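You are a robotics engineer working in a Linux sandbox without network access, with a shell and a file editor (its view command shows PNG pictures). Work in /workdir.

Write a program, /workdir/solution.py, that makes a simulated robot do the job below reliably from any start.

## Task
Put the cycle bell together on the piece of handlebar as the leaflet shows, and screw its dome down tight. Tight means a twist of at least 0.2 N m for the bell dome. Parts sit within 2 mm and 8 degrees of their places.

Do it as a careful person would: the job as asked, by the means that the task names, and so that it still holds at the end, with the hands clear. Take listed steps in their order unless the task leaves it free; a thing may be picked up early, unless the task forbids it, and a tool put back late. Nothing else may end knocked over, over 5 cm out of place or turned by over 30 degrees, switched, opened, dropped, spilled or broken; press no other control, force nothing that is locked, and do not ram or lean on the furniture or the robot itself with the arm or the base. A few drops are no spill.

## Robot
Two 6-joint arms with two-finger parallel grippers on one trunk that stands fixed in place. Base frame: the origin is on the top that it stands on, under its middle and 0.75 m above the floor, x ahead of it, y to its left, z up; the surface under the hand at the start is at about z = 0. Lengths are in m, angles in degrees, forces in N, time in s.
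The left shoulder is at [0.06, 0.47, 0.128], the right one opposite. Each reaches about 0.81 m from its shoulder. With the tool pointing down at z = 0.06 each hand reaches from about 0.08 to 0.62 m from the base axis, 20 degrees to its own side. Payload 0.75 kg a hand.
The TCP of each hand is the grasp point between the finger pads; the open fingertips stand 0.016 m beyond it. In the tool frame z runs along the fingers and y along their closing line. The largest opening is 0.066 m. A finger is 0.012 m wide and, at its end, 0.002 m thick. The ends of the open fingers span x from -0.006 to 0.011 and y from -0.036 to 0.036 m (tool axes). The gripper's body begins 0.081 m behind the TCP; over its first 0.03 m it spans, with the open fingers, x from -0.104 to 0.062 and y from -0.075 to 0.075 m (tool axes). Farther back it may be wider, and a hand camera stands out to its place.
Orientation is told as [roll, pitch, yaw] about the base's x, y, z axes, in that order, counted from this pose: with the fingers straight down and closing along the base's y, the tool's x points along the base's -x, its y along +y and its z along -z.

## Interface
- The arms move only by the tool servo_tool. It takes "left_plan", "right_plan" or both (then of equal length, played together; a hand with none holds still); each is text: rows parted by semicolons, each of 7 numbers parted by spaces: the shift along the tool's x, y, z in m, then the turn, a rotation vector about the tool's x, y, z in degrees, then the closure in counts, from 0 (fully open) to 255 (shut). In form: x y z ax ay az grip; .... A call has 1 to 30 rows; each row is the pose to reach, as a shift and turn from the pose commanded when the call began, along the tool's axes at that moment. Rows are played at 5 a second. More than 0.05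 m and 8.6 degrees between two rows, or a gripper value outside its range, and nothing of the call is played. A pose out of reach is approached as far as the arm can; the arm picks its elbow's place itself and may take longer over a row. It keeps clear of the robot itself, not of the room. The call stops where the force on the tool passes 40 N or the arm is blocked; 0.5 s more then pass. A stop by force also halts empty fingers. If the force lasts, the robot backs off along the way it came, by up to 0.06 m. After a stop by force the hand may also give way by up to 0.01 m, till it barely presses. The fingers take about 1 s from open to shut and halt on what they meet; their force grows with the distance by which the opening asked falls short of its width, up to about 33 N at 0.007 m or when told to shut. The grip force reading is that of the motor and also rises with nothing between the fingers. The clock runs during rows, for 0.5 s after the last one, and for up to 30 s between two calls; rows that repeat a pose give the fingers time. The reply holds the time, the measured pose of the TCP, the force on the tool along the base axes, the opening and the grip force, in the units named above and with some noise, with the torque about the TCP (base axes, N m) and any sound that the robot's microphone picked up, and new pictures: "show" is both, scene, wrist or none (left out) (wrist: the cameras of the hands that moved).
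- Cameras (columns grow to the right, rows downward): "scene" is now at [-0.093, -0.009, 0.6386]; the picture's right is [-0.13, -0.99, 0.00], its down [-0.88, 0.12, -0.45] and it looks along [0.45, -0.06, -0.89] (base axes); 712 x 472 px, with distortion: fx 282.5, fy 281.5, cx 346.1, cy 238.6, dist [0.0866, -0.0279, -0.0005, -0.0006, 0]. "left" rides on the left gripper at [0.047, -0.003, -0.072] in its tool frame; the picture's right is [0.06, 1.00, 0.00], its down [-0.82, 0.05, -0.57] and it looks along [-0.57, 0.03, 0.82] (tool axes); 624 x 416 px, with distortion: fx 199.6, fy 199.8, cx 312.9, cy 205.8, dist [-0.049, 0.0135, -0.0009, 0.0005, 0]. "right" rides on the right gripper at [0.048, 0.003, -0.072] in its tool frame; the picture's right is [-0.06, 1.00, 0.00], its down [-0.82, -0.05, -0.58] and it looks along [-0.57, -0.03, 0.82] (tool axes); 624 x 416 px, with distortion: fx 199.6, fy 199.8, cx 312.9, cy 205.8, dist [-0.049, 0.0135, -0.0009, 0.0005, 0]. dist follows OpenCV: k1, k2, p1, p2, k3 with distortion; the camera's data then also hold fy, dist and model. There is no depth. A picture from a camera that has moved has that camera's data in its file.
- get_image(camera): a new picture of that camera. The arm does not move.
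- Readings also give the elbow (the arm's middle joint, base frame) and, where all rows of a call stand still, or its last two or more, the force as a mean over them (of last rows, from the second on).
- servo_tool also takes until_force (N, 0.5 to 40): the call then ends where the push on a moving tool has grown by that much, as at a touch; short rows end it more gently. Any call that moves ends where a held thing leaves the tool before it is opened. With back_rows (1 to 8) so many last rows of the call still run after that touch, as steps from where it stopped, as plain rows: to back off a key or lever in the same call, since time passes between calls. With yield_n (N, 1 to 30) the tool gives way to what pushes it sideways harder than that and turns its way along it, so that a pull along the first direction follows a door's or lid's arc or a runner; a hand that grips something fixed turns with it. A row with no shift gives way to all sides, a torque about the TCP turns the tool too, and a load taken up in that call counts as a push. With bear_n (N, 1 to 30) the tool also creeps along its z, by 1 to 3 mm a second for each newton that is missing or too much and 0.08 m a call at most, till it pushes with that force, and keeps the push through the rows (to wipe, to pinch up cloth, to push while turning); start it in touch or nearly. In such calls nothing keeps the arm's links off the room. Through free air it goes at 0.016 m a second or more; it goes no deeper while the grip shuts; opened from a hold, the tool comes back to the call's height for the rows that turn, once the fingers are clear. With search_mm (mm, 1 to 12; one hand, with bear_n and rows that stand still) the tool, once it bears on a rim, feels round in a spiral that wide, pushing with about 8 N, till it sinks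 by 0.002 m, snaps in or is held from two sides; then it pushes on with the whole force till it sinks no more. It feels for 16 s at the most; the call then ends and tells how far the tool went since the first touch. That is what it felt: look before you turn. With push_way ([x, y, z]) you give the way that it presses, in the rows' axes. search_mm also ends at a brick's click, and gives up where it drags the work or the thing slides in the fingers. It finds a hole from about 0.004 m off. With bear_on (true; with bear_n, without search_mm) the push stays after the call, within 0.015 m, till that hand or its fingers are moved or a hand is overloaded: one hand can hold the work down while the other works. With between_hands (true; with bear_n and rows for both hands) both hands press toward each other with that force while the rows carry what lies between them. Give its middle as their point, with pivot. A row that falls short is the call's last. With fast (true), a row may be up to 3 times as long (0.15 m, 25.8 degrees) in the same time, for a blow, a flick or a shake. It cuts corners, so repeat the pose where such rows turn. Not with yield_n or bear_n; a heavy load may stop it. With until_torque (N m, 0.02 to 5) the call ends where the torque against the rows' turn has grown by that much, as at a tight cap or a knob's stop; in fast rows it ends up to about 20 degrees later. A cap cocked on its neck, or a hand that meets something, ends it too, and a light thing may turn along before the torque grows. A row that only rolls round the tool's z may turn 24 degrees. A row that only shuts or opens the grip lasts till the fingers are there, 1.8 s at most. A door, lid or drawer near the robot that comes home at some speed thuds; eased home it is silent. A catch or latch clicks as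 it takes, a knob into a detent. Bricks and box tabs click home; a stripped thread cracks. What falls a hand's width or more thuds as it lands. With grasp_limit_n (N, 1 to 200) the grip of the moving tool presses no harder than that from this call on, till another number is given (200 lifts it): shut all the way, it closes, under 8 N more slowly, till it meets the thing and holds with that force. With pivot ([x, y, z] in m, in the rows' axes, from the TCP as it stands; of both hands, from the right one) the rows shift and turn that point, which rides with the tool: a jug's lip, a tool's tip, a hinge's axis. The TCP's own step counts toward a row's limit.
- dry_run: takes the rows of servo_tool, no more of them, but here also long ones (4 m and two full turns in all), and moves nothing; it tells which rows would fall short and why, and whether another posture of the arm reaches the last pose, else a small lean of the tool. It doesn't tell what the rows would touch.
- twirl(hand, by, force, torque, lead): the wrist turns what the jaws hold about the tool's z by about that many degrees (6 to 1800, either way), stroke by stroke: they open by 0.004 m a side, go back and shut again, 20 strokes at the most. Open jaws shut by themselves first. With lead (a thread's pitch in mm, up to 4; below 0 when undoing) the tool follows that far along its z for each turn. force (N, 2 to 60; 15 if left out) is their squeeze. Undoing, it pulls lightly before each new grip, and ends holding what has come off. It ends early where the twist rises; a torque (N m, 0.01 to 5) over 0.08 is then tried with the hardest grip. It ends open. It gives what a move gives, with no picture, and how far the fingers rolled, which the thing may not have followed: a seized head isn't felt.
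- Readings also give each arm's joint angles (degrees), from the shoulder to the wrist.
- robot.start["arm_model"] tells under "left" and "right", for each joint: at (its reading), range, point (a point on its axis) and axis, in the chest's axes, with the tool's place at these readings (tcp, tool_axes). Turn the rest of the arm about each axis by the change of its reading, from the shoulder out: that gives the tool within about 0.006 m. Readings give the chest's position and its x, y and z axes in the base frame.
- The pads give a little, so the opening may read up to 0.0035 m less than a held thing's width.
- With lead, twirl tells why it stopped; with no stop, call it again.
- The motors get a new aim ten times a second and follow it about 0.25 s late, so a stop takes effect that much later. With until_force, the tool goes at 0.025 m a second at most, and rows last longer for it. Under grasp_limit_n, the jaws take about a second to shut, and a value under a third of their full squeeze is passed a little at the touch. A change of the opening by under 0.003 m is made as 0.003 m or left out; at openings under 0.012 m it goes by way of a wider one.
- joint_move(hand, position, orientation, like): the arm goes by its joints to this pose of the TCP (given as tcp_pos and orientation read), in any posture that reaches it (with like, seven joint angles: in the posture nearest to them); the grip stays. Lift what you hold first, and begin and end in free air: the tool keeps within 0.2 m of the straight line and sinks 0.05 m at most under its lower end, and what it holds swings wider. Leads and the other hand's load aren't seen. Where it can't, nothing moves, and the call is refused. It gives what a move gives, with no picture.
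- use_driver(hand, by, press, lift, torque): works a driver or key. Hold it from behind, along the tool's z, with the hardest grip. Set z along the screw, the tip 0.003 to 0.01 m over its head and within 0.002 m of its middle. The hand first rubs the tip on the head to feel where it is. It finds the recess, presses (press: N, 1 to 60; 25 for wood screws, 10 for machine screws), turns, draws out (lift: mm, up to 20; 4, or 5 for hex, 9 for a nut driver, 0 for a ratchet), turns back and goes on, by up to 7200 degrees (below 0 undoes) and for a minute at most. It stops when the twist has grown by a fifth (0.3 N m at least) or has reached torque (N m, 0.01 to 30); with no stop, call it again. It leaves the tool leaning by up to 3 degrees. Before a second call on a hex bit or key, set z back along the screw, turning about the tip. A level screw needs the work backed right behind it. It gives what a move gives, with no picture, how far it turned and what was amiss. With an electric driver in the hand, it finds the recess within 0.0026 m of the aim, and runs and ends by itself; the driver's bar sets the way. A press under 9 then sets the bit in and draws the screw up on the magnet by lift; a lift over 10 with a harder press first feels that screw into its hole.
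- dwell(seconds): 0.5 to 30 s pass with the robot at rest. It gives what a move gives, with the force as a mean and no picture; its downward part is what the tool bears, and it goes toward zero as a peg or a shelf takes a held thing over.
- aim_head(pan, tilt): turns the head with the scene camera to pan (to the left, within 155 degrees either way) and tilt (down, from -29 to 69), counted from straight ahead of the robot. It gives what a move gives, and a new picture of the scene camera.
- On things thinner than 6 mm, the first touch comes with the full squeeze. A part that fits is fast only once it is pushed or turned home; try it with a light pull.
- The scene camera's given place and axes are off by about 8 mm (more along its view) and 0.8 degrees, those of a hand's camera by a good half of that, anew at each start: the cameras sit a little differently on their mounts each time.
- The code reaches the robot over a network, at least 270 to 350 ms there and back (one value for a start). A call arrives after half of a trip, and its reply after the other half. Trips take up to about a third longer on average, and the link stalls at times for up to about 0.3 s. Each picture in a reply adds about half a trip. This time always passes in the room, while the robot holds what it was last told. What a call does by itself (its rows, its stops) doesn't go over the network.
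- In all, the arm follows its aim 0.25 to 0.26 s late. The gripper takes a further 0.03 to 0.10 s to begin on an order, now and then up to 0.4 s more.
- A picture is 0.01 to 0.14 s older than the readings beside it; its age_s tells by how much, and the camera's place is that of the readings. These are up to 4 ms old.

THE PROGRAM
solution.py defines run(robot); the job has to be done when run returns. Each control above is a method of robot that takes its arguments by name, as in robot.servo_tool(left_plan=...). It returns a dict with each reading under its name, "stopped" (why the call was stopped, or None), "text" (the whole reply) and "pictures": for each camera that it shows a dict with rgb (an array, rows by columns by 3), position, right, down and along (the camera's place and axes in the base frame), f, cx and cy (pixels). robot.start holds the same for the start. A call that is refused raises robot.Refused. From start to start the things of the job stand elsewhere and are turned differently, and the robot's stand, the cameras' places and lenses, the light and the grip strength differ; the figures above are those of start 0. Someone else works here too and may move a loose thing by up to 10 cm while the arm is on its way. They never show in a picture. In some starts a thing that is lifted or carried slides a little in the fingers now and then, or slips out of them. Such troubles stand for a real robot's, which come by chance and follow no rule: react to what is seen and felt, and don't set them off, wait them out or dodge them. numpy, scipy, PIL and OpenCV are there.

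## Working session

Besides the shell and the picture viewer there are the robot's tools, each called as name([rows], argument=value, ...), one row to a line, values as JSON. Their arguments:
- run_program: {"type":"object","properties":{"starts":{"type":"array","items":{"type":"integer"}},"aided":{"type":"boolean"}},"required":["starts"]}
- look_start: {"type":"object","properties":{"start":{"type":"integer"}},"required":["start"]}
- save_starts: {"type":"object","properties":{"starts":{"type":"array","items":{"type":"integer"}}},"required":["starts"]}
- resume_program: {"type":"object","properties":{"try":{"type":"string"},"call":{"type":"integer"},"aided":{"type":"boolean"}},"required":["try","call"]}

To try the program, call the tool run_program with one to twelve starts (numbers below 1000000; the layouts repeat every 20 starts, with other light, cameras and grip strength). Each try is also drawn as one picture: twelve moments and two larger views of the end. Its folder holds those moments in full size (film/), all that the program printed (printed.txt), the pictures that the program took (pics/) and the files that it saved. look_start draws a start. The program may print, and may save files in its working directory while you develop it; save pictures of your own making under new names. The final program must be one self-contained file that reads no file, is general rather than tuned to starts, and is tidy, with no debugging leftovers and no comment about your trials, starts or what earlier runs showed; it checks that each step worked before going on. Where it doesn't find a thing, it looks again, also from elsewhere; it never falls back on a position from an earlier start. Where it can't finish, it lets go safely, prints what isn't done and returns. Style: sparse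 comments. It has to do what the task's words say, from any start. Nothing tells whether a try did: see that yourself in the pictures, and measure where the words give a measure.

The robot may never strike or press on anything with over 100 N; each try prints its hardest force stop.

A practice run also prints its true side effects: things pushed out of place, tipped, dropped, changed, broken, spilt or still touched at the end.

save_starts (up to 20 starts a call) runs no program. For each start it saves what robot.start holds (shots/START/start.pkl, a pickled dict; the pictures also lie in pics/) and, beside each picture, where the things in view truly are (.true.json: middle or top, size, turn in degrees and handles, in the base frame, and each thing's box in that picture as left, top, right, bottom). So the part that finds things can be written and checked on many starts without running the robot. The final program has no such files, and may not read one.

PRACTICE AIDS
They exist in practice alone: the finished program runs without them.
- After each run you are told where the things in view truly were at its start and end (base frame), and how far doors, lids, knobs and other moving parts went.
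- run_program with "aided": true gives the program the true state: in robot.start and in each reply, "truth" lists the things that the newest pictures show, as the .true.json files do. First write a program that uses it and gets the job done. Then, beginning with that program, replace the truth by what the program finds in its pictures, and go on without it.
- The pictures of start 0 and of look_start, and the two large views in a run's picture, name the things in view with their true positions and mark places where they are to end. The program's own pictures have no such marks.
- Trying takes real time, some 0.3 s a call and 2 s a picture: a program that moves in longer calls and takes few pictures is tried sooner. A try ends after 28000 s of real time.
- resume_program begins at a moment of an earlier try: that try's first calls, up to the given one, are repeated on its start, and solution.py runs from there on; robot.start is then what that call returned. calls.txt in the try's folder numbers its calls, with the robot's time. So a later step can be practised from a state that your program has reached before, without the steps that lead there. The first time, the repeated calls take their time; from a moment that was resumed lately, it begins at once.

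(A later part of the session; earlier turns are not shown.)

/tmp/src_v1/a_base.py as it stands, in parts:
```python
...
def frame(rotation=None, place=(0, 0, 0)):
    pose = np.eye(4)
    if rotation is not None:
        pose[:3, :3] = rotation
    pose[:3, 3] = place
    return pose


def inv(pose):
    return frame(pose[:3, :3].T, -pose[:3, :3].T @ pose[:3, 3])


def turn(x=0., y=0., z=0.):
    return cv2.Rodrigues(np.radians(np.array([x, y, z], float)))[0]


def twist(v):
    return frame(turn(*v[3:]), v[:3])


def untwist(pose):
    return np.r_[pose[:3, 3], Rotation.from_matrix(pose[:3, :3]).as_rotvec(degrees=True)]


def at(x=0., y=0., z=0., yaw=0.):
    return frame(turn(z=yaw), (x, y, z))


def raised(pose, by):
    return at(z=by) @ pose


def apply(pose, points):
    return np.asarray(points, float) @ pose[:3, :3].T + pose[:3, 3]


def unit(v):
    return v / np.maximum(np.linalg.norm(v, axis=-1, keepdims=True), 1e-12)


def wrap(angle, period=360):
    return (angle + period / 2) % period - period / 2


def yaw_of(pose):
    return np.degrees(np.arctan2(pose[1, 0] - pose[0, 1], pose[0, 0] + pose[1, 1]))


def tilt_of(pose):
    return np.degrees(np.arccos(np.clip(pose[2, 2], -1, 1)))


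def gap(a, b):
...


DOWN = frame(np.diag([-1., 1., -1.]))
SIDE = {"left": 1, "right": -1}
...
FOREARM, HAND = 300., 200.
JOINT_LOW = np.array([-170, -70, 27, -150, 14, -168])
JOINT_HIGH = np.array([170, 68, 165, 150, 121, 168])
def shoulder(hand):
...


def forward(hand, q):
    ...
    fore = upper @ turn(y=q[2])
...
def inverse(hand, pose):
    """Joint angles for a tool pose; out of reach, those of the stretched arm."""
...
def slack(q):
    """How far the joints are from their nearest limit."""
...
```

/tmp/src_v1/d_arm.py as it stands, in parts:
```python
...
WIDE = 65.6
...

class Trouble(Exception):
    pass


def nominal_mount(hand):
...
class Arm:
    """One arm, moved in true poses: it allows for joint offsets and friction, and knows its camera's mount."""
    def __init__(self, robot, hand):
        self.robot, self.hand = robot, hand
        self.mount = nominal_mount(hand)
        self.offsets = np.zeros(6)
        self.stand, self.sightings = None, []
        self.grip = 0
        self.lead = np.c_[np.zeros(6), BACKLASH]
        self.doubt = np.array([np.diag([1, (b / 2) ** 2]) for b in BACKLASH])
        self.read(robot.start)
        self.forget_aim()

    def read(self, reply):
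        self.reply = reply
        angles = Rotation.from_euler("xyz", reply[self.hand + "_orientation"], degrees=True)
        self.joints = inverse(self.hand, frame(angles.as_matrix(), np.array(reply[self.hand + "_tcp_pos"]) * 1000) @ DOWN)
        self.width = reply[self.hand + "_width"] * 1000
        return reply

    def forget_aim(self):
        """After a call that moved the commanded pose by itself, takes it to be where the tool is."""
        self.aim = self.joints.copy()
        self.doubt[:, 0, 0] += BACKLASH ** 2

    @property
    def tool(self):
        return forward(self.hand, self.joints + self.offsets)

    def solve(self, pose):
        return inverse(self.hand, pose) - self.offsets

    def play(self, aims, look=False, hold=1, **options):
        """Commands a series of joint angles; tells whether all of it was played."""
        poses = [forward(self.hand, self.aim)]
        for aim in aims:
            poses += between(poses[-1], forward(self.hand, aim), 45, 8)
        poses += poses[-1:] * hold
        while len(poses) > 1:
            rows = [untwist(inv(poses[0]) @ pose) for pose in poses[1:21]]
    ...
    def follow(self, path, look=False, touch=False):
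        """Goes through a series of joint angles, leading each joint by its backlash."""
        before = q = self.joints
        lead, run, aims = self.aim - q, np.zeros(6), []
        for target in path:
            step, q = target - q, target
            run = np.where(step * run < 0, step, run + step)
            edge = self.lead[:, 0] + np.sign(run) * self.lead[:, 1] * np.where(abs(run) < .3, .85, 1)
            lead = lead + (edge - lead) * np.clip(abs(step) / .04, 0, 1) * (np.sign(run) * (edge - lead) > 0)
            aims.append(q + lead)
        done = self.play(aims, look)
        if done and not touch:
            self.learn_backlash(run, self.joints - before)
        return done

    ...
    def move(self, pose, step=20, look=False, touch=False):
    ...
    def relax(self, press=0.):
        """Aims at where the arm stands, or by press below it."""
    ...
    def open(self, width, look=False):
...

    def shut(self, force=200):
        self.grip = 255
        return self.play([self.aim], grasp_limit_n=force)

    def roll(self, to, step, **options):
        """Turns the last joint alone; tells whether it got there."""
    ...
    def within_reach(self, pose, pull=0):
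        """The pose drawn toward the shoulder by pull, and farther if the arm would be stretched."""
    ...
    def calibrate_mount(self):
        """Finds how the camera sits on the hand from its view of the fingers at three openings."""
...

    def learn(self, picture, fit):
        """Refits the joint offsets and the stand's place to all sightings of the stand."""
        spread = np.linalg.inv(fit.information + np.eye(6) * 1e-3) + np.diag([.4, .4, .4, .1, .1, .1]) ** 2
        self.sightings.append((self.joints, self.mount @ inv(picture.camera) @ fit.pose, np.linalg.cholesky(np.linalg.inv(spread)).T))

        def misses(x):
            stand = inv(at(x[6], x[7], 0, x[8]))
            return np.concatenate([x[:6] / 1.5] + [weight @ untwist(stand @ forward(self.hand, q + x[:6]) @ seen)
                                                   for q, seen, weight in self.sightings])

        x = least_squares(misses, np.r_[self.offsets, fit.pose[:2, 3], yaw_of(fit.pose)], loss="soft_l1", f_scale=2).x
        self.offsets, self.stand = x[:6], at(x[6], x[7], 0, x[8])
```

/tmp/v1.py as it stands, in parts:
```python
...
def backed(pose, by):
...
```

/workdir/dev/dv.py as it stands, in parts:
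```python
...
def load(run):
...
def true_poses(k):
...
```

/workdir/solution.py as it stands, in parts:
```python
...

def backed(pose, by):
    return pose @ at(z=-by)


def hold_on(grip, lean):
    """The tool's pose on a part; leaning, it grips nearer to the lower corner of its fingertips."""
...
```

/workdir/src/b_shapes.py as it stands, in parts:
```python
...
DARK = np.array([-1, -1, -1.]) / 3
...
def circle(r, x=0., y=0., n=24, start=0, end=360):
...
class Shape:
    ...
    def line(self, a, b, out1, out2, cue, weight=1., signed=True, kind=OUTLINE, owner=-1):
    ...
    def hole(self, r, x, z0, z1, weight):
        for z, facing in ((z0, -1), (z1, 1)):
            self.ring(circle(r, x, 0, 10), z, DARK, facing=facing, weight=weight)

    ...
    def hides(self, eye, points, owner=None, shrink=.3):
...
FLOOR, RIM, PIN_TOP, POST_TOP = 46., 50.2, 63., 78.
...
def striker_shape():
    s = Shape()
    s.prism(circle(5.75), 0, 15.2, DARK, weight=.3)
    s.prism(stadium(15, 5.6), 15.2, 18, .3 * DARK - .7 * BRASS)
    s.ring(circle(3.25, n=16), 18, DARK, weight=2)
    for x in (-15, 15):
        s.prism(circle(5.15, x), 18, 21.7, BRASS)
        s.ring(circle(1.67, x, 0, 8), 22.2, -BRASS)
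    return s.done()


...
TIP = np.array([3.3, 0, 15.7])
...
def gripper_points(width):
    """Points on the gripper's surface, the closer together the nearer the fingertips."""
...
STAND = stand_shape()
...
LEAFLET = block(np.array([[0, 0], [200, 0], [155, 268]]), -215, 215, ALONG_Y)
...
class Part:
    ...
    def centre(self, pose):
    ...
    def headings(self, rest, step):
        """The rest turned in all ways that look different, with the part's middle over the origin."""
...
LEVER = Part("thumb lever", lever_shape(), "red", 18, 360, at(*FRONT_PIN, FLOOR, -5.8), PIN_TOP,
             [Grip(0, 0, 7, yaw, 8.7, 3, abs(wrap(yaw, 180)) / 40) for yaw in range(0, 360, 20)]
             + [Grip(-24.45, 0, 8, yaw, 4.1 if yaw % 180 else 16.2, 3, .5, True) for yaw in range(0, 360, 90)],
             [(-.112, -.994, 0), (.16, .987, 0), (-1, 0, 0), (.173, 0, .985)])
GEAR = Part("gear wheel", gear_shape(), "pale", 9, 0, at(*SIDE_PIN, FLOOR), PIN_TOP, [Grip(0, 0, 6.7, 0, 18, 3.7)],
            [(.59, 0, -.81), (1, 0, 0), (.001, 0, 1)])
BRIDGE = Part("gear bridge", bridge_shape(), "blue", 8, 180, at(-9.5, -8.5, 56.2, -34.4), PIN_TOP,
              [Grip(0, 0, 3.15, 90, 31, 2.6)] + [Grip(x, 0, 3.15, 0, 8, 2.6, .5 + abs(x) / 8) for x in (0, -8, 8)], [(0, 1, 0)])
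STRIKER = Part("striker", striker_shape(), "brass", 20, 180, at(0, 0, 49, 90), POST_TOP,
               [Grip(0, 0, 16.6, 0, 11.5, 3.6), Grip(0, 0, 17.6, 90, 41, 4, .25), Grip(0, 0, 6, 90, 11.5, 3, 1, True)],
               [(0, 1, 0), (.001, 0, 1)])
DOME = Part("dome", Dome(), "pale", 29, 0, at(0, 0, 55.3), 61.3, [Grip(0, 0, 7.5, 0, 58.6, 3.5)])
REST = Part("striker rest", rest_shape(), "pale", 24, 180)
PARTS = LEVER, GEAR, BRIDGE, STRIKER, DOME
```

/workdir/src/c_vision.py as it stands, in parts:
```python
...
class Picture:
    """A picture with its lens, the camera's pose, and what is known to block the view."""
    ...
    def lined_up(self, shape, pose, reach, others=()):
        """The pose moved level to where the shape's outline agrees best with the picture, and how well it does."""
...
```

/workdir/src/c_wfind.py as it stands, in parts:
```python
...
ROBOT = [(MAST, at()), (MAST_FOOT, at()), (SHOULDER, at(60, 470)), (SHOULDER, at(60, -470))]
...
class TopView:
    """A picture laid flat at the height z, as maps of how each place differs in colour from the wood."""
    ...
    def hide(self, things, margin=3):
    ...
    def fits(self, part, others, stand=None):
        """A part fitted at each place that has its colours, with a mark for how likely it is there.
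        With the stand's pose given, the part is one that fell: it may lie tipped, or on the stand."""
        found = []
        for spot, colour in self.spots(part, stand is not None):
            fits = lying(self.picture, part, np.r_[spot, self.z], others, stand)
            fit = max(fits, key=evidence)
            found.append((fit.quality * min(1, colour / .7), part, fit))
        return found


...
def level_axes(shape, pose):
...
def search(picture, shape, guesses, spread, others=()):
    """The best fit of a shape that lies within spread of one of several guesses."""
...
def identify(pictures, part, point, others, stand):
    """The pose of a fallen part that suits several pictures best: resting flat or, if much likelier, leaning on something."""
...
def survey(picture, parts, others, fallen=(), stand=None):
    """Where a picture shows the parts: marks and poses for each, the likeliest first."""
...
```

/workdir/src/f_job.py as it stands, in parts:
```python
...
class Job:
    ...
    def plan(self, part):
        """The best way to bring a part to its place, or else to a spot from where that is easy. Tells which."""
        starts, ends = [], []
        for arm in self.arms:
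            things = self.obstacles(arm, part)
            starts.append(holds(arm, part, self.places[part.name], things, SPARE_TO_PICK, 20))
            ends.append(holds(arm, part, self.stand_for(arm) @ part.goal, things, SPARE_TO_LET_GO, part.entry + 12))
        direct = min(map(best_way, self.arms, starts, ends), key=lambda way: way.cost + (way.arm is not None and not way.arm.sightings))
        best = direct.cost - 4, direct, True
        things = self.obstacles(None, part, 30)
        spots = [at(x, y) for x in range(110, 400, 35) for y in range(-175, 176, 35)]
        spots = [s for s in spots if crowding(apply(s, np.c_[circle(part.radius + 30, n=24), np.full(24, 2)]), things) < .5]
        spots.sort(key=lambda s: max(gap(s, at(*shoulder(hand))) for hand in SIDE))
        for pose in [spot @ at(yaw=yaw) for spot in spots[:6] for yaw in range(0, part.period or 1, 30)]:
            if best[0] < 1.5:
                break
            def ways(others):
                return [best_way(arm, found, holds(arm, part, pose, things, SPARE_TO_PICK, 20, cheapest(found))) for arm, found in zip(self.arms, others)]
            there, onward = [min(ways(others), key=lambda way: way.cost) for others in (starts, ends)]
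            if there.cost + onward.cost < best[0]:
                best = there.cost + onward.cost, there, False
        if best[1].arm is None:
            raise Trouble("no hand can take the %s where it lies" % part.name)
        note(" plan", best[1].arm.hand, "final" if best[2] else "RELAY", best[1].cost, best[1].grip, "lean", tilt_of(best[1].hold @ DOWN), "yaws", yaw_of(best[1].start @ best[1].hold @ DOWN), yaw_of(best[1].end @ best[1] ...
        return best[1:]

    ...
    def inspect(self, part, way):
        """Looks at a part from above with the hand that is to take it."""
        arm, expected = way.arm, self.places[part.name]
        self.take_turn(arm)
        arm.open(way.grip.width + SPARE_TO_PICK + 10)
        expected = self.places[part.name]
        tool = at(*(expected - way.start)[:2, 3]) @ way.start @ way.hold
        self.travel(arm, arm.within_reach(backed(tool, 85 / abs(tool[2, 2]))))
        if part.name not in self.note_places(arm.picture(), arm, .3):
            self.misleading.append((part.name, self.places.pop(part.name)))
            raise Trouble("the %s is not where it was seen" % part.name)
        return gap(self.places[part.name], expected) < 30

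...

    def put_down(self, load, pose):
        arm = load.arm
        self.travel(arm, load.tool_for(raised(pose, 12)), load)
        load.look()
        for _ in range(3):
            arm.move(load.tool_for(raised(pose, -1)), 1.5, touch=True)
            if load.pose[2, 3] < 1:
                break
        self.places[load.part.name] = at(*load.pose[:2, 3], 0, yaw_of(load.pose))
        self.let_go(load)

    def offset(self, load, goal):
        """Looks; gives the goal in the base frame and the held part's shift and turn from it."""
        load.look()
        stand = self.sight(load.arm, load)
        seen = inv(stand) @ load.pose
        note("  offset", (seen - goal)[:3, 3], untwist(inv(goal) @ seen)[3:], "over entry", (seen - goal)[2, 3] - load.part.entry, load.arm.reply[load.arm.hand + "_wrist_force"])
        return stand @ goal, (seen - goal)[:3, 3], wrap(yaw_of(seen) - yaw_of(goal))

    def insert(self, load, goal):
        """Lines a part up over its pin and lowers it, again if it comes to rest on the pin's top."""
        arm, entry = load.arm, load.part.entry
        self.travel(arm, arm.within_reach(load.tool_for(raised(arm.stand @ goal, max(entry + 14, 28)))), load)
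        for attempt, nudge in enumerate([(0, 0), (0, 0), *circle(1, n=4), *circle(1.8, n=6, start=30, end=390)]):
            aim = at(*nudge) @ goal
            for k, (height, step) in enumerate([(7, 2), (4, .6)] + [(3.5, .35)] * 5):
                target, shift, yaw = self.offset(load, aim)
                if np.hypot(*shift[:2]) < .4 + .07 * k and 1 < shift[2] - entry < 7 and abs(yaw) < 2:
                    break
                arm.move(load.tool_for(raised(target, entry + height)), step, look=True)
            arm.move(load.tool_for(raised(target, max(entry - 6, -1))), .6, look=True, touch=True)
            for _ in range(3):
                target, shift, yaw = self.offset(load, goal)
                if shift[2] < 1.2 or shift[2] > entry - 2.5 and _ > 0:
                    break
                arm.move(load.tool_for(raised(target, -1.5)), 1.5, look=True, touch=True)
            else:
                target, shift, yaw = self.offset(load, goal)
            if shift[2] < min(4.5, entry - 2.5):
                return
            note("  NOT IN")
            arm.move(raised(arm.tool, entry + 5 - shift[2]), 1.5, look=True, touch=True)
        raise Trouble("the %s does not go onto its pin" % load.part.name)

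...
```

View /tmp/m.png

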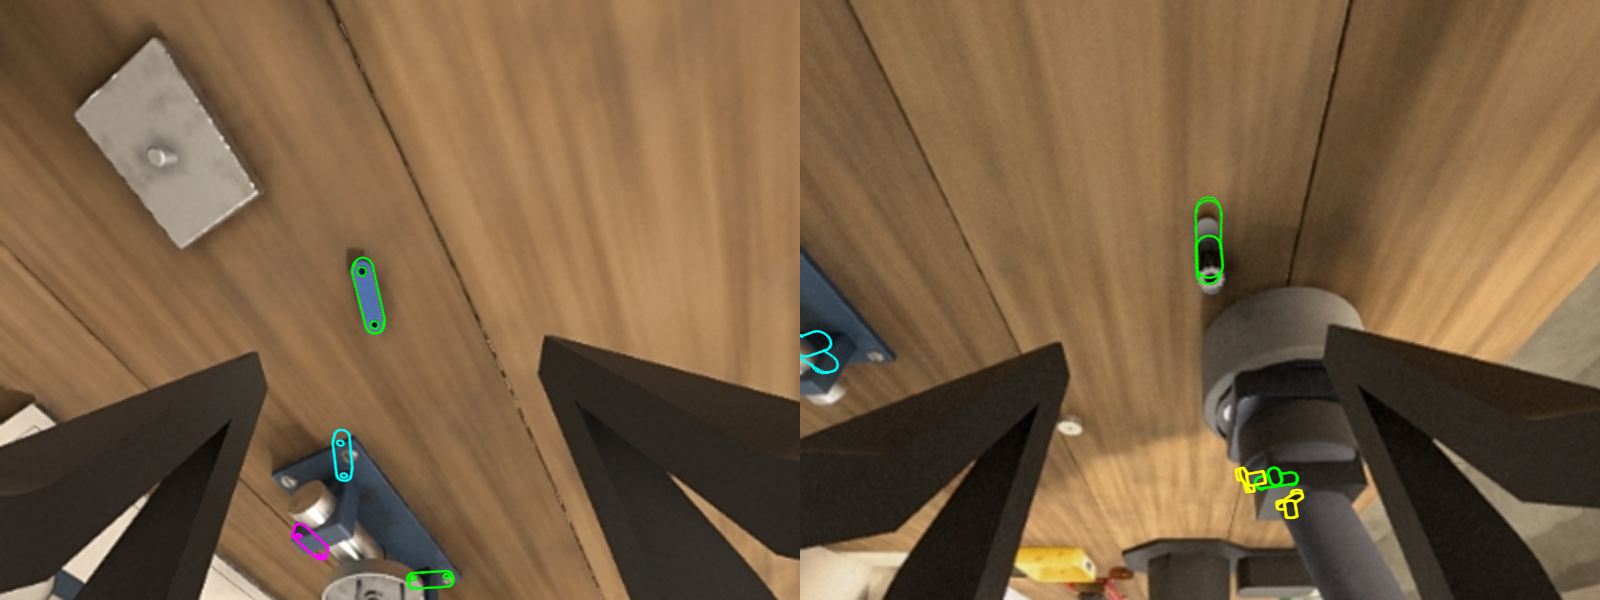

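```bash
cd /workdir; python3 - <<'E'
import pickle,numpy as np
s,l=pickle.load(open('runs/017_start131/log.pkl','rb'))
for i,(n,k,r) in enumerate(l):
    if r.get('stopped') and 'block' in r['stopped']:
        print(i,l[i-1][2].get('right_joint angles'),r['right_joint angles'],r['right_tcp_pos'],r['right_orientation'],r['right_elbow'],r['right_wrist_force'])
import glob
J=[]
for f in glob.glob('runs/017*/log.pkl'):
    s,l=pickle.load(open(f,'rb'))
    J+=[r['right_joint angles']+r['right_elbow'] for _,_,r in l if 'right_elbow' in r]
J=np.array(J); print(J.min(0),J.max(0))
E
python3 -c "
import cv2
a=cv2.imread('/workdir/runs/017_start131/film.png'); print(a.shape); cv2.imwrite('/tmp/m.png',cv2.resize(a[-a.shape[0]*2//5:],None,fx=.7,fy=.7,interpolation=cv2.INTER_AREA))"
```

```text
70 [26.7, -28.4, 0.0, 115.7, 3.2, 91.8, 26.9] [32.9, -27.3, 0.0, 116.6, 2.6, 89.7, 8.8] [0.2389, -0.3434, 0.2262] [2.8, -0.6, 24.0] [-0.011, -0.5162, 0.422] [0.4, -0.5, 0.4]
93 [27.4, -28.0, 0.0, 115.7, 3.3, 91.1, 27.0] [32.4, -27.6, 0.0, 116.4, 2.4, 88.8, 10.9] [0.2429, -0.3442, 0.2285] [2.8, -1.9, 21.3] [-0.0131, -0.5161, 0.4209] [1.0, -2.9, 1.1]
[ 2.410e+01 -3.060e+01  0.000e+00  2.980e+01 -1.110e+01  3.840e+01
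 -1.578e+02 -3.030e-02 -5.311e-01  2.440e-01] [ 99.      56.5      0.     127.2     90.3    117.3    153.3      0.2551
  -0.2108   0.4342]
(1000, 1280, 3)
```

View /tmp/m.png

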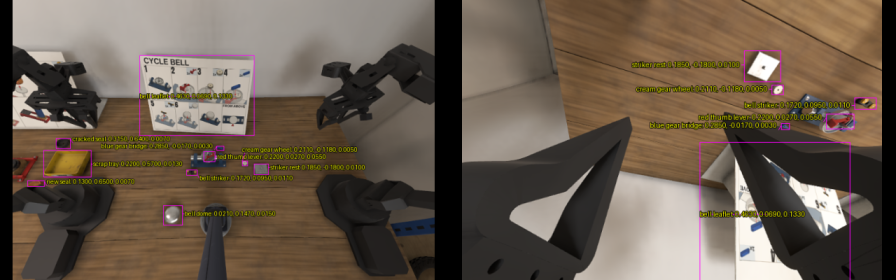

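```bash
cd /workdir; python3 - <<'E'
import pickle,numpy as np
s,l=pickle.load(open('runs/017_start131/log.pkl','rb'))
rows=l[70][1]['right_plan'].split(';'); print(len(rows)); print('\n'.join(rows[:9:2])); print(l[70][2]['text'][:300].replace('\n',' | '), l[69][2]['t'])
for i in (66,67,68,69,71,72): print(i,l[i][0],[k for k in l[i][1] if 'plan' in k],l[i][2].get('right_tcp_pos'),l[i][2].get('right_joint angles'),l[i][2].get('left_tcp_pos'))
E
python3 -c "
import cv2,pickle
s,l=pickle.load(open('/workdir/runs/017_start131/log.pkl','rb'))
a=[cv2.imdecode(r['pictures']['scene']['rgb'],1) for _,_,r in l if 'scene' in r.get('pictures',{})]
cv2.imwrite('/tmp/m.png',s['pictures']['scene']['rgb'][:,:,::-1])"
```

```text
20
0.000000 0.000000 0.000000 -0.0000 0.0000 0.0000 0
0.001842 0.011404 0.009062 0.5224 1.1998 -10.6660 0
0.006871 0.021490 0.013161 0.4905 1.3602 -20.5165 0
0.012515 0.031340 0.017259 0.4428 1.5229 -30.3676 0
0.018762 0.040914 0.021354 0.3788 1.6877 -40.2192 0
t: 239.1 | left_tcp_pos: [0.2456, 0.3726, 0.2308] | left_orientation: [-0.6, 1.5, 0.2] | left_wrist_force: [-1.1, -0.4, 0.4] | left_wrist_torque: [0.04, 0.02, 0.0] | left_width: 0.0301 | left_finger_force: 0.0 | left_joint angles: [26.5, -27.7, 0.0, 115.9, 1.3, 92.8, 26.7] | left_elbow: [-0.017, 0.5089, 0.4211] | rig 236.7
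66 servo_tool ['left_plan'] [0.2455, -0.3637, 0.2349] [26.8, -28.2, 0.0, 115.6, 3.2, 91.7, 26.9] [0.3647, 0.0717, 0.1699]
67 servo_tool ['left_plan'] [0.2453, -0.3639, 0.235] [26.8, -28.3, 0.0, 115.6, 3.2, 91.7, 26.9] [0.4045, 0.0802, 0.1668]
68 servo_tool ['left_plan'] [0.245, -0.364, 0.2351] [26.8, -28.4, 0.0, 115.7, 3.2, 91.8, 26.9] [0.3493, 0.2527, 0.2442]
69 servo_tool ['left_plan'] [0.245, -0.3642, 0.2352] [26.7, -28.4, 0.0, 115.7, 3.2, 91.8, 26.9] [0.2457, 0.3721, 0.2309]
71 aim_head [] [0.2388, -0.3434, 0.2263] [32.9, -27.3, 0.0, 116.6, 2.7, 89.7, 9.0] [0.2456, 0.3727, 0.2308]
72 servo_tool ['left_plan'] [0.2387, -0.3436, 0.2265] [32.8, -27.3, 0.0, 116.6, 2.7, 89.8, 9.0] [0.2802, 0.0302, 0.1667]
```

View /tmp/m.png

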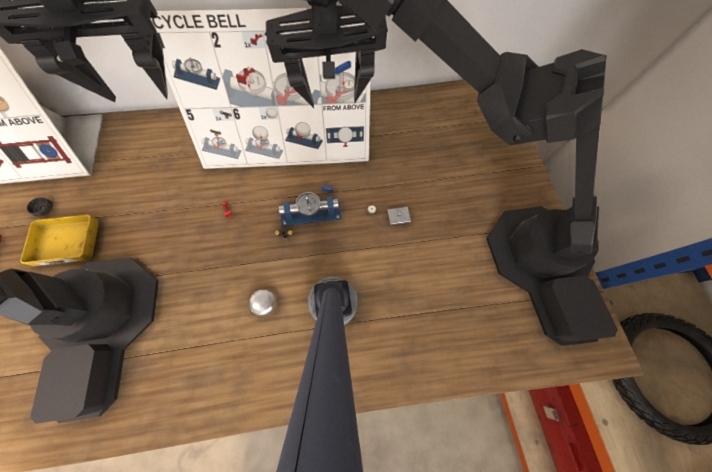

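```bash
cd /workdir; python3 - <<'E'
p='src/a_base.py'; s=open(p).read()
s=s.replace("JOINT_LOW = np.array([-170, -70, 27, -150, 14, -168])","# The upper arms are kept from leaning far back, where the room is not seen.\nJOINT_LOW = np.array([-170, -20, 27, -150, 14, -168])")
s=s.replace('''def apply(pose, points):''','''def backed(pose, by):
    return pose @ at(z=-by)


def apply(pose, points):''')
open(p,'w').write(s)
p='src/b_shapes.py'; s=open(p).read()
s=s.replace("    s.ring(circle(3.25, n=16), 18, DARK, weight=2)\n","    s.hole(3.25, 0, 0, 18, 2)\n")
s=s.replace("self.ring(circle(r, x, 0, 10), z,","self.ring(circle(r, x, 0, 12), z,")
open(p,'w').write(s)
p='src/c_wfind.py'; s=open(p).read()
s=s.replace("found.append((fit.quality * min(1, colour / .7), part, fit))","found.append((fit.quality * min(1, colour / .7) * min(1, fit.seen / 35), part, fit))")
open(p,'w').write(s)
p='src/d_arm.py'; s=open(p).read()
s=s.replace("        self.offsets = np.zeros(6)\n","        self.offsets, self.base = np.zeros(6), np.eye(4)\n")
s=s.replace('''        self.width = reply[self.hand + "_width"] * 1000
''','''        self.width = reply[self.hand + "_width"] * 1000
        self.bears = reply[self.hand + "_wrist_force"][2] > 5
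        self.torque = reply[self.hand + "_wrist_torque"][2]
''')
s=s.replace('''    @property
    def tool(self):
        return forward(self.hand, self.joints + self.offsets)

    def solve(self, pose):
        return inverse(self.hand, pose) - self.offsets
''','''    def pose(self, joints):
        return self.base @ forward(self.hand, joints + self.offsets)

    @property
    def tool(self):
        return self.pose(self.joints)

    def solve(self, pose):
        return inverse(self.hand, inv(self.base) @ pose) - self.offsets

    def heading(self, point):
        return np.degrees(np.arctan2(*(point - shoulder(self.hand))[1::-1]))
''')
s=s.replace("        if done and not touch:\n","        if done and not touch and not self.bears:\n")
s=s.replace('''    def shut(self, force=200):
        self.grip = 255
        return self.play([self.aim], grasp_limit_n=force)''','''    def shut(self, force=200, look=False):
        self.grip = 255
        return self.play([self.aim], look, grasp_limit_n=force)''')
s=s.replace('''    def learn(self, picture, fit):
        """Refits the joint offsets and the stand's place to all sightings of the stand."""''','''    def learn(self, picture, fit, known=None):
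        """Refits the joint offsets to all sightings of the stand, whose place may be known from the other arm."""''')
s=s.replace('''        self.offsets, self.stand = x[:6], at(x[6], x[7], 0, x[8])
''','''        shift = np.mean([forward(self.hand, q) - forward(self.hand, q + x[:6]) for q, _, _ in self.sightings], 0)[:2, 3]
        self.offsets, self.base = x[:6], at(*(shift if known is None else known[:2, 3] - x[6:8]))
        self.stand = self.base @ at(x[6], x[7], 0, x[8])
''')
s=s.replace('''class Trouble(Exception):
    pass
''','''class Trouble(Exception):
    """A step did not work."""
''')
open(p,'w').write(s)
E
cat > src/e_plan.py <<'E'
# ---------------------------------------------------------------- planning

NO_WAY = 100.
# How much wider than a part the fingers are opened to take it, and to let it go.
SPARES, SPARE_TO_LET_GO = (14, 8), 5

Thing = namedtuple("Thing", "shape pose margin")
# A hold on a part at a pose: what it costs, the tool's pose and the opening.
Option = namedtuple("Option", "cost pose tool opening")
Way = namedtuple("Way", "cost arm hold start end")
NOWHERE = Way(NO_WAY, None, None, None, None)


class Hold:
    """The tool's pose on a part, leaning about the line on which the fingers close."""

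    def __init__(self, grip, lean):
        self.grip, self.lean = grip, lean
        self.pose = at(*grip[:4]) @ frame(turn(y=lean)) @ at(z=-grip.bite) @ DOWN @ frame(None, -TIP)
        sight = unit(apply(self.pose, nominal_mount("left")[:3, 3]) - grip[:3])
        # To line a part up over its pin the camera has to look down on it.
        self.blindness = max(0, np.degrees(np.arccos(sight[2])) - 42) / 4
        self.mounts = abs(lean) <= 36 and not grip.handle
        self.failures = 0


@lru_cache(None)
def holds_on(part):
    holds = [Hold(grip, lean) for grip in part.grips for lean in range(-180, 180, 12)]
    return [hold for hold in holds if part.shape.distance(apply(hold.pose, gripper_points(hold.grip.width + 3))) > 0]


def crowding(points, things):
    """A cost for how near the points come to things."""
    cost = 0.
    for shape, pose, margin in things:
        floor = min(0, margin - 2)
        distance = shape.distance(apply(inv(pose), points))
        cost += NO_WAY if distance < floor else 10 * (max(0, margin - distance) / (margin - floor)) ** 2
    return cost


def strain(arm, *poses):
    room = min(slack(arm.solve(pose)) for pose in poses)
    return NO_WAY if room < 2 else max(0, 10 - room) / 8


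def option(arm, hold, pose, things, spares, rise):
    """What it takes to hold a part at a pose; the tool is raised a little where the fingers would meet the table."""
    tool = pose @ hold.pose
    lean, slant = np.degrees([np.arccos(np.clip(-tool[2, 2], -1, 1)), np.arcsin(min(1, abs(tool[2, 1])))])
    cost = NO_WAY if lean > 56 or slant > 30 else strain(arm, tool, raised(tool, rise))
    best = Option(NO_WAY, pose, tool, 0)
    for k, spare in enumerate(spares if cost < NO_WAY else ()):
        opening = min(hold.grip.width + spare, WIDE)
        local = gripper_points(round(opening))
        points = apply(tool, local)
        lift = max(0, .3 - (points[:, 2] - 3 * (local[:, 2] < -60)).min())
        crowded = crowding(points + [0, 0, lift], things) if lift < 4 else NO_WAY
        total = cost + crowded + k + lift / 2 + lean / 24 + (slant / 15) ** 2 + abs(arm.solve(tool)[5]) / 500
        best = min(best, Option(total, pose, raised(tool, lift), opening), key=lambda o: o.cost)
        if crowded < 1:
            break
    return best


def options(arm, part, pose, things, holds, spares=SPARES, rise=20):
    """For each hold that is possible, its best option among the poses that look the same."""
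    found = {}
    for hold in holds:
        best = min((option(arm, hold, pose @ twin, things, spares, rise) for twin in part.twins), key=lambda o: o.cost)
        if best.cost < NO_WAY:
            found[hold] = best._replace(cost=best.cost + hold.grip.cost + hold.failures)
    return found


def best_way(arm, starts, ends):
    ways = [Way(starts[hold].cost + ends[hold].cost, arm, hold, starts[hold], ends[hold]) for hold in starts if hold in ends]
    return cheapest(ways)


def cheapest(ways):
    return min(ways, key=lambda way: way.cost, default=NOWHERE)


def shortlist(found, part, pose, count=8):
    """The cheapest of the holds in found that come from above when the part is at pose."""
    upright = [hold for hold in found if any((pose @ twin @ hold.pose)[2, 2] < -.55 and abs((pose @ twin @ hold.pose)[2, 1]) < .3
                                            for twin in part.twins)]
    return sorted(upright, key=lambda hold: found[hold].cost)[:count]


def turns_to_stand(pose):
    """How many times a part has to be set down before it is upright."""
    return int(tilt_of(pose) > 20) + int(tilt_of(pose) > 125)


def route(arm, target, points, things):
    """Joint angles on a way to the target that keeps the points (in the tool's frame) clear of things."""
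    def risk(path, near, floor):
        worst = 0.
        for q in path:
            swept = apply(arm.pose(q), points)
            worst = max(worst, crowding(swept, near) + max(0, floor - swept[:, 2].min()) + NO_WAY * (slack(q) < -3))
        return worst

    def way_up(end, height):
        lowest = apply(end, points)[:, 2].min()
        # On the way up a thing may be as near as it is at the start.
        near = [thing._replace(margin=min(thing.margin, thing.shape.distance(apply(inv(thing.pose) @ end, points)) - 1)) for thing in things]
        rise, ways = max(0, height - lowest), []
        for k, pose in enumerate((raised(end, rise), backed(end, rise / max(.5, -end[2, 2])))):
            for pull in (0, 50, 120):
                high = arm.within_reach(pose, pull)
                cost = risk(arm.line(end, high, 8), near, min(lowest - 1, 10)) + risk([arm.solve(high)], wide, 0) / 2
                ways.append((cost + pull / 100 + k / 10, high))
                if cost < .1 and len(ways) == 1:
                    return ways[0]
        return min(ways, key=lambda way: way[0])

    wide = [thing._replace(margin=min(thing.margin + 14, 39)) for thing in things]
    best = np.inf, None
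    for height in (20, 45, 70, 100, 125, 160):
        if height / 200 > best[0]:
            break
        (up, a), (down, b) = way_up(arm.tool, height), way_up(target, height)
        qa, qb = arm.solve(a), arm.solve(b)
        across = list(np.linspace(qa, qb, int(max(abs(qb - qa).max() / 7, gap(a, b) / 20)) + 2))
        path = arm.line(arm.tool, a, 15) + across + [qb] + arm.line(b, target, 12)
        best = min(best, (height / 200 + up + down + risk(across, wide, 15), path), key=lambda b: b[0])
    if best[0] >= NO_WAY:
        raise Trouble("the %s hand has no clear way" % arm.hand)
    return best[1]


E
cat > src/f_load.py <<'E'
# ---------------------------------------------------------------- a part in the fingers

class Load:
    def __init__(self, arm, part, hold, pose):
        self.arm, self.part, self.hold = arm, part, hold
        self.held = inv(arm.tool) @ pose
        self.held[1, 3] -= self.contact[1]
        self.settled, self.quality = self.held, 0.

    @property
    def pose(self):
        return self.arm.tool @ self.held

    @property
    def contact(self):
        """The middle of the grip, from the fingertips along the tool's axes."""
        return apply(self.held, self.hold.grip[:3]) - TIP

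    @property
    def is_held(self):
        return self.arm.grip == 255 and self.arm.width > 1.5

    def tool_for(self, pose):
        return pose @ inv(self.held)

    def points(self):
        return np.r_[gripper_points(round(self.arm.width)), apply(self.held, self.part.shape.skin)]

    def look(self, first=False):
        """Sees how the part sits in the fingers now, also if it has slid."""
        if not self.is_held or abs(self.arm.width - self.hold.grip.width + 1) > 3.5:
            raise Trouble("the %s is not properly in the fingers" % self.part.name)
        tool, picture, shape = self.arm.tool, self.arm.picture(), self.part.shape
        pads, guess = tool @ frame(None, TIP - [0, 0, 3]), tool @ self.settled
        fit = picture.fit(shape, guess, (1.2, .5, 1.5, 1.5, 2.5, 5) if first else (.7, .4, .7, .7, 1.5, 3), axes=pads)
        slides = [np.zeros(6)] + [sign * v for v in np.diag([3., 0, 3, 0, 14, 12])[[0, 2, 4, 5]] for sign in (-1, 1)]
        if fit.quality < .35:
            slides += [2 * v for v in slides[1:]]
        slid = max([picture.fit(shape, guess, (3, .5, 2, 1.5, 10, 12), (6, 4, 3, 2, 2), start=pads @ twist(v) @ inv(pads) @ guess, axes=pads)
                    for v in slides], key=evidence)
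        note("   held", untwist(inv(pads) @ fit.pose @ inv(guess) @ pads), fit.quality, "loose", untwist(inv(pads) @ slid.pose @ inv(guess) @ pads), slid.quality)
        has_slid = slid.quality > max(.3, fit.quality * 1.15 + .05) and slid.seen > .6 * fit.seen
        note("   SLID") if has_slid else None
        fit = slid if has_slid else fit
        self.held, self.quality = inv(tool) @ fit.pose, fit.quality
        if has_slid or first:
            self.settled = self.held


E
cat > src/g_table.py <<'E'
# ---------------------------------------------------------------- knowing the table and moving over it

HEAD_AIMS = (0, 58), (-20, 50), (20, 50), (0, 68)
SPINS = 0, 90, -90, 180, 45, -45, 135, -135


class Table:
    def __init__(self, robot):
        self.robot = robot
        self.arms = [Arm(robot, hand) for hand in SIDE]
        self.stand = self.leaflet = None
        self.scene_shift = np.zeros(3)
        # Loose things have places in the base frame, seated ones in the stand's.
        self.places, self.seated = {}, {}
        self.fallen, self.misleading = set(), []

    def stand_for(self, arm):
        return self.stand if arm is None or arm.stand is None else arm.stand

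    def fixtures(self, stand, but=None):
        return [(STAND, stand)] + [(part.shape, stand @ pose) for part, pose in self.seated.items() if part is not but]

    def obstacles(self, arm, but=None, near=7):
        return ([Thing(*thing, near) for thing in self.fixtures(self.stand_for(arm), but)]
                + [Thing(*thing, 15) for thing in ROBOT] + [Thing(LEAFLET, self.leaflet, 25)]
                + [Thing(part.shape, pose, max(near, 8)) for part, pose in self.places.items() if part is not but])

    def nearest_arm(self, point):
        return min(self.arms, key=lambda arm: np.linalg.norm(point - shoulder(arm.hand)) + 60 * (arm.stand is None))

    # ------------------------------------------------------------ moving

    def travel(self, arm, target, load=None, look=True, but=None):
        points = load.points() if load else gripper_points(round(arm.width))
        if not arm.follow(route(arm, target, points, self.obstacles(arm, load.part if load else but)), look):
            raise Trouble("the %s hand was stopped on its way" % arm.hand)

    def park(self, arm):
        home = at(345, 370 * SIDE[arm.hand], 225) @ DOWN
        if self.stand is None:
            arm.move(home, 35)
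        elif gap(arm.tool, home) > 40:
            self.travel(arm, home, look=False)

    def viewpoints(self, arm, point, distance, spins=SPINS, clear=True):
        """Poses from which the tool points at a point, the most upright first."""
        things = self.obstacles(arm, near=16)
        for lean, spin in [(lean, spin) for lean in range(0, 60, 10) for spin in spins]:
            pose = at(*point, arm.heading(point)) @ frame(turn(y=-lean)) @ at(0, 0, distance + lean / 2, spin) @ DOWN
            ends = apply(inv(self.stand_for(arm)), [(pose @ arm.mount)[:3, 3], point])
            if strain(arm, pose, raised(pose, 10)) < 1 and crowding(apply(pose, gripper_points(66)), things) < 1:
                if not (clear and STAND.hides(ends[0], ends[1:], shrink=1.)[0]):
                    yield pose

    def look_at(self, arm, point, distances, spins=SPINS, clear=True):
        """A picture from the first viewpoint that can be reached, if any."""
        view = next((view for distance in distances for view in self.viewpoints(arm, point, distance, spins, clear)), None)
        if view is not None:
            self.travel(arm, view)
            return arm.picture()

    def take_turn(self, arm):
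        """Parks the other arm; on its first turn, an arm learns its own errors from views of the stand."""
        other = self.arms[arm is self.arms[0]]
        self.park(other)
        if len(arm.sightings) >= 3:
            return
        if arm.stand is None:
            self.park(arm)
            arm.calibrate_mount()
        for distance, spin in ((125, 0), (95, 70), (95, -70), (90, 0), (110, 35), (110, -35), (140, 0)):
            guess = self.stand_for(arm)
            picture = self.look_at(arm, guess[:3, 3] + [0, 0, 40], [distance], [spin], False) if len(arm.sightings) < 4 else None
            if picture is None:
                continue
            others = self.fixtures(guess)[1:] if len(arm.sightings) > 1 else []
            start = search(picture, STAND, [guess @ at(yaw=yaw) for yaw in (-6, -3, 0, 3, 6)], 36, others).pose
            fit = picture.fit(STAND, guess, (15, 15, 10, 4, 4, 4), (8, 6, 4, 3, 2, 2), others, start)
            note("  calib", arm.hand, untwist(inv(guess) @ fit.pose), fit.quality, fit.seen)
            if fit.quality > .45:
                arm.learn(picture, fit, other.stand)
                shift = arm.stand[:3, 3] - self.stand[:3, 3]
                self.scene_shift += shift
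                self.stand, self.leaflet = at(*shift) @ self.stand, at(*shift) @ self.leaflet
                self.places = {part: at(*shift) @ pose for part, pose in self.places.items()}
        if len(arm.sightings) < 3:
            raise Trouble("the %s camera does not show the stand" % arm.hand)
        note("  stand", arm.stand[:2, 3], yaw_of(arm.stand), "offsets", arm.offsets, "base", arm.base[:2, 3])

    # ------------------------------------------------------------ looking

    def scene(self, aim):
        picture = Picture(self.robot.aim_head(pan=aim[0], tilt=aim[1])["pictures"]["scene"])
        picture.camera[:3, 3] += self.scene_shift
        return picture

    def find_stand(self):
        for arm in self.arms:
            self.park(arm)
        for aim in HEAD_AIMS:
            view = TopView(self.scene(aim))
            self.leaflet = view.leaflet()
            if self.leaflet is not None:
                view.hide([(LEAFLET, self.leaflet)], 7)
                fit = view.stand()
                if fit is not None and fit.quality > .4:
                    self.stand = at(*fit.pose[:2, 3], 0, yaw_of(fit.pose))
                    return
        raise Trouble("the stand and the leaflet were not found")

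    def note_places(self, picture, arm=None, sought=None):
        """Takes the places of the loose things from a picture; tells whether it shows the one sought."""
        stand, shown = self.stand_for(arm), []
        loose = [part for part in (*PARTS, REST) if part not in self.seated]
        for part, found in survey(picture, loose, self.fixtures(stand) + [(LEAFLET, self.leaflet)], self.fallen, stand).items():
            for mark, pose in found:
                moved = gap(pose, self.places[part]) if part in self.places else np.inf
                least = .17 if arm is None or moved < 30 else .25 if part is sought else .5
                if mark > least and not any(p is part and (by is arm or by is not None) and gap(pose, place) < 15 for p, by, place in self.misleading):
                    note("  sees", part.name, mark, pose[:3, 3], yaw_of(pose), tilt_of(pose), "moved", moved) if moved > 3 or part is sought else None
                    self.places[part] = pose
                    shown.append(part)
                    break
        return sought in shown

    def scan(self, part, aim=HEAD_AIMS[0]):
        for arm in self.arms:
            self.park(arm)
        picture = self.scene(aim)
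        leaflet = TopView(picture).leaflet()
        self.leaflet = self.leaflet if leaflet is None else leaflet
        return self.note_places(picture, sought=part)

    def glance(self, part, x, y):
        point = np.array([x, y, 0])
        arm = self.nearest_arm(point)
        self.take_turn(arm)
        arm.open(WIDE)
        picture = self.look_at(arm, point, (125, 160), clear=False)
        return picture is not None and self.note_places(picture, arm, part)

    def seek(self, part, near=None):
        """Looks for a part where it fell, with the head's camera, then with the hands' about the stand and all over."""
        if near is not None and self.glance(part, *near[:2]) or self.scan(part) or part in self.places:
            return
        spots = [apply(self.stand, (x, y, 0))[:2] for x, y in ((90, 0), (-50, 0), (70, -90), (70, 90))]
        spots += [(x, y) for y in (-60, -220, 60, 220) for x in (130, 280, 430)]
        if not any(self.glance(part, *spot) for spot in spots) and not any(self.scan(part, aim) for aim in HEAD_AIMS[1:]):
            self.fallen.add(part)
            self.misleading = []
            raise Trouble("the %s was not found" % part.name)

    def examine(self, part):
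        """Finds how a part lies from close views on two sides."""
        point = part.centre(self.places[part])
        arm = self.nearest_arm(point)
        self.take_turn(arm)
        arm.open(WIDE)
        picture = self.look_at(arm, part.centre(self.places[part]), (100, 130))
        pictures, sides = [], []
        if picture is not None and self.note_places(picture, arm, part):
            point = part.centre(self.places[part])
            for view in (view for distance in (50, 75, 100) for view in self.viewpoints(arm, point, distance)):
                side = unit((view @ arm.mount)[:3, 3] - point)
                if len(sides) < 2 and all(side @ other < .88 for other in sides):
                    self.travel(arm, view)
                    pictures.append(arm.picture())
                    sides.append(side)
        quality, pose = identify(pictures or [picture], part, point, self.fixtures(arm.stand), arm.stand) if picture else (0, None)
        note("  examined", len(pictures), quality, *([pose[:3, 3], yaw_of(pose), tilt_of(pose), part.lowest(pose)] if picture else []))
        if quality < .33:
            self.misleading.append((part, arm if pictures else None, self.places.pop(part)))
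            raise Trouble("the %s is not where it was seen" % part.name)
        self.places[part] = pose

    def sight(self, arm, load=None):
        """The stand's pose as the hand's camera sees it now."""
        others = self.fixtures(arm.stand)[1:] + ([(load.part.shape, load.pose)] if load else [])
        picture = arm.picture()
        fit = picture.fit(STAND, arm.stand, (1, 1, 1, .3, .3, .3), (4, 3, 2, 2), others)
        if fit.quality < .55:
            start = picture.lined_up(STAND, arm.stand, 14, others)[0]
            fit = max(fit, picture.fit(STAND, arm.stand, (4, 4, 3, 1, 1, 1), (6, 4, 3, 2, 2), others, start), key=lambda f: f.quality)
        note("   sight", untwist(inv(arm.stand) @ fit.pose), fit.quality, fit.seen)
        if fit.quality < .3:
            raise Trouble("the stand is not where it was")
        return fit.pose

    def refit(self, arm, part, pose, reach):
        picture, others = arm.picture(), self.fixtures(arm.stand)
        start = picture.lined_up(part.shape, pose, reach, others)[0]
        tilt = .3 if tilt_of(pose) < 1 else 2
        fit = picture.fit(part.shape, pose, (3, 3, 1.3, tilt, tilt, 5), (4, 3, 2, 2), others, start, level_axes(part.shape, pose))
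        note("  refit", (fit.pose - pose)[:3, 3], wrap(yaw_of(fit.pose) - yaw_of(pose)), fit.quality, "at", fit.pose[:3, 3])
        if fit.quality < .3:
            raise Trouble("the %s has moved" % part.name)
        return fit.pose


E
cat > src/h_job.py <<'E'
# ---------------------------------------------------------------- the job

RELAY_COST = 4
HOVER = POST_TOP + 12
# The dome's thread takes about three turns.
THREAD, STROKE = 1080, 150
TIGHT, ENOUGH = .2, .5


class Job(Table):
    def __init__(self, robot):
        super().__init__(robot)
        self.load = self.lost_at = None
        self.turned, self.twist = 0., 0.

    # ------------------------------------------------------------ choosing how

    def free_spots(self, part):
        things = [thing._replace(margin=4) for thing in self.obstacles(None, part)]
        ring = np.concatenate([np.c_[circle(r, n=36), np.full(36, 2)] for r in np.linspace(0, part.radius + 32, 6)])
        spots = [at(x, y) for x in range(125, 420, 35) for y in range(-210, 211, 35)]
        spots = [spot for spot in spots if crowding(apply(spot, ring), things) < .5]
        return sorted(spots, key=lambda spot: max(gap(spot, at(*shoulder(hand))) for hand in SIDE))

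    def plan(self, part):
        """The best way to bring a part to its place, or else to lay it down so that it is nearer to that. Tells which."""
        place, holds, starts, ends = self.places[part], holds_on(part), [], []
        for arm in self.arms:
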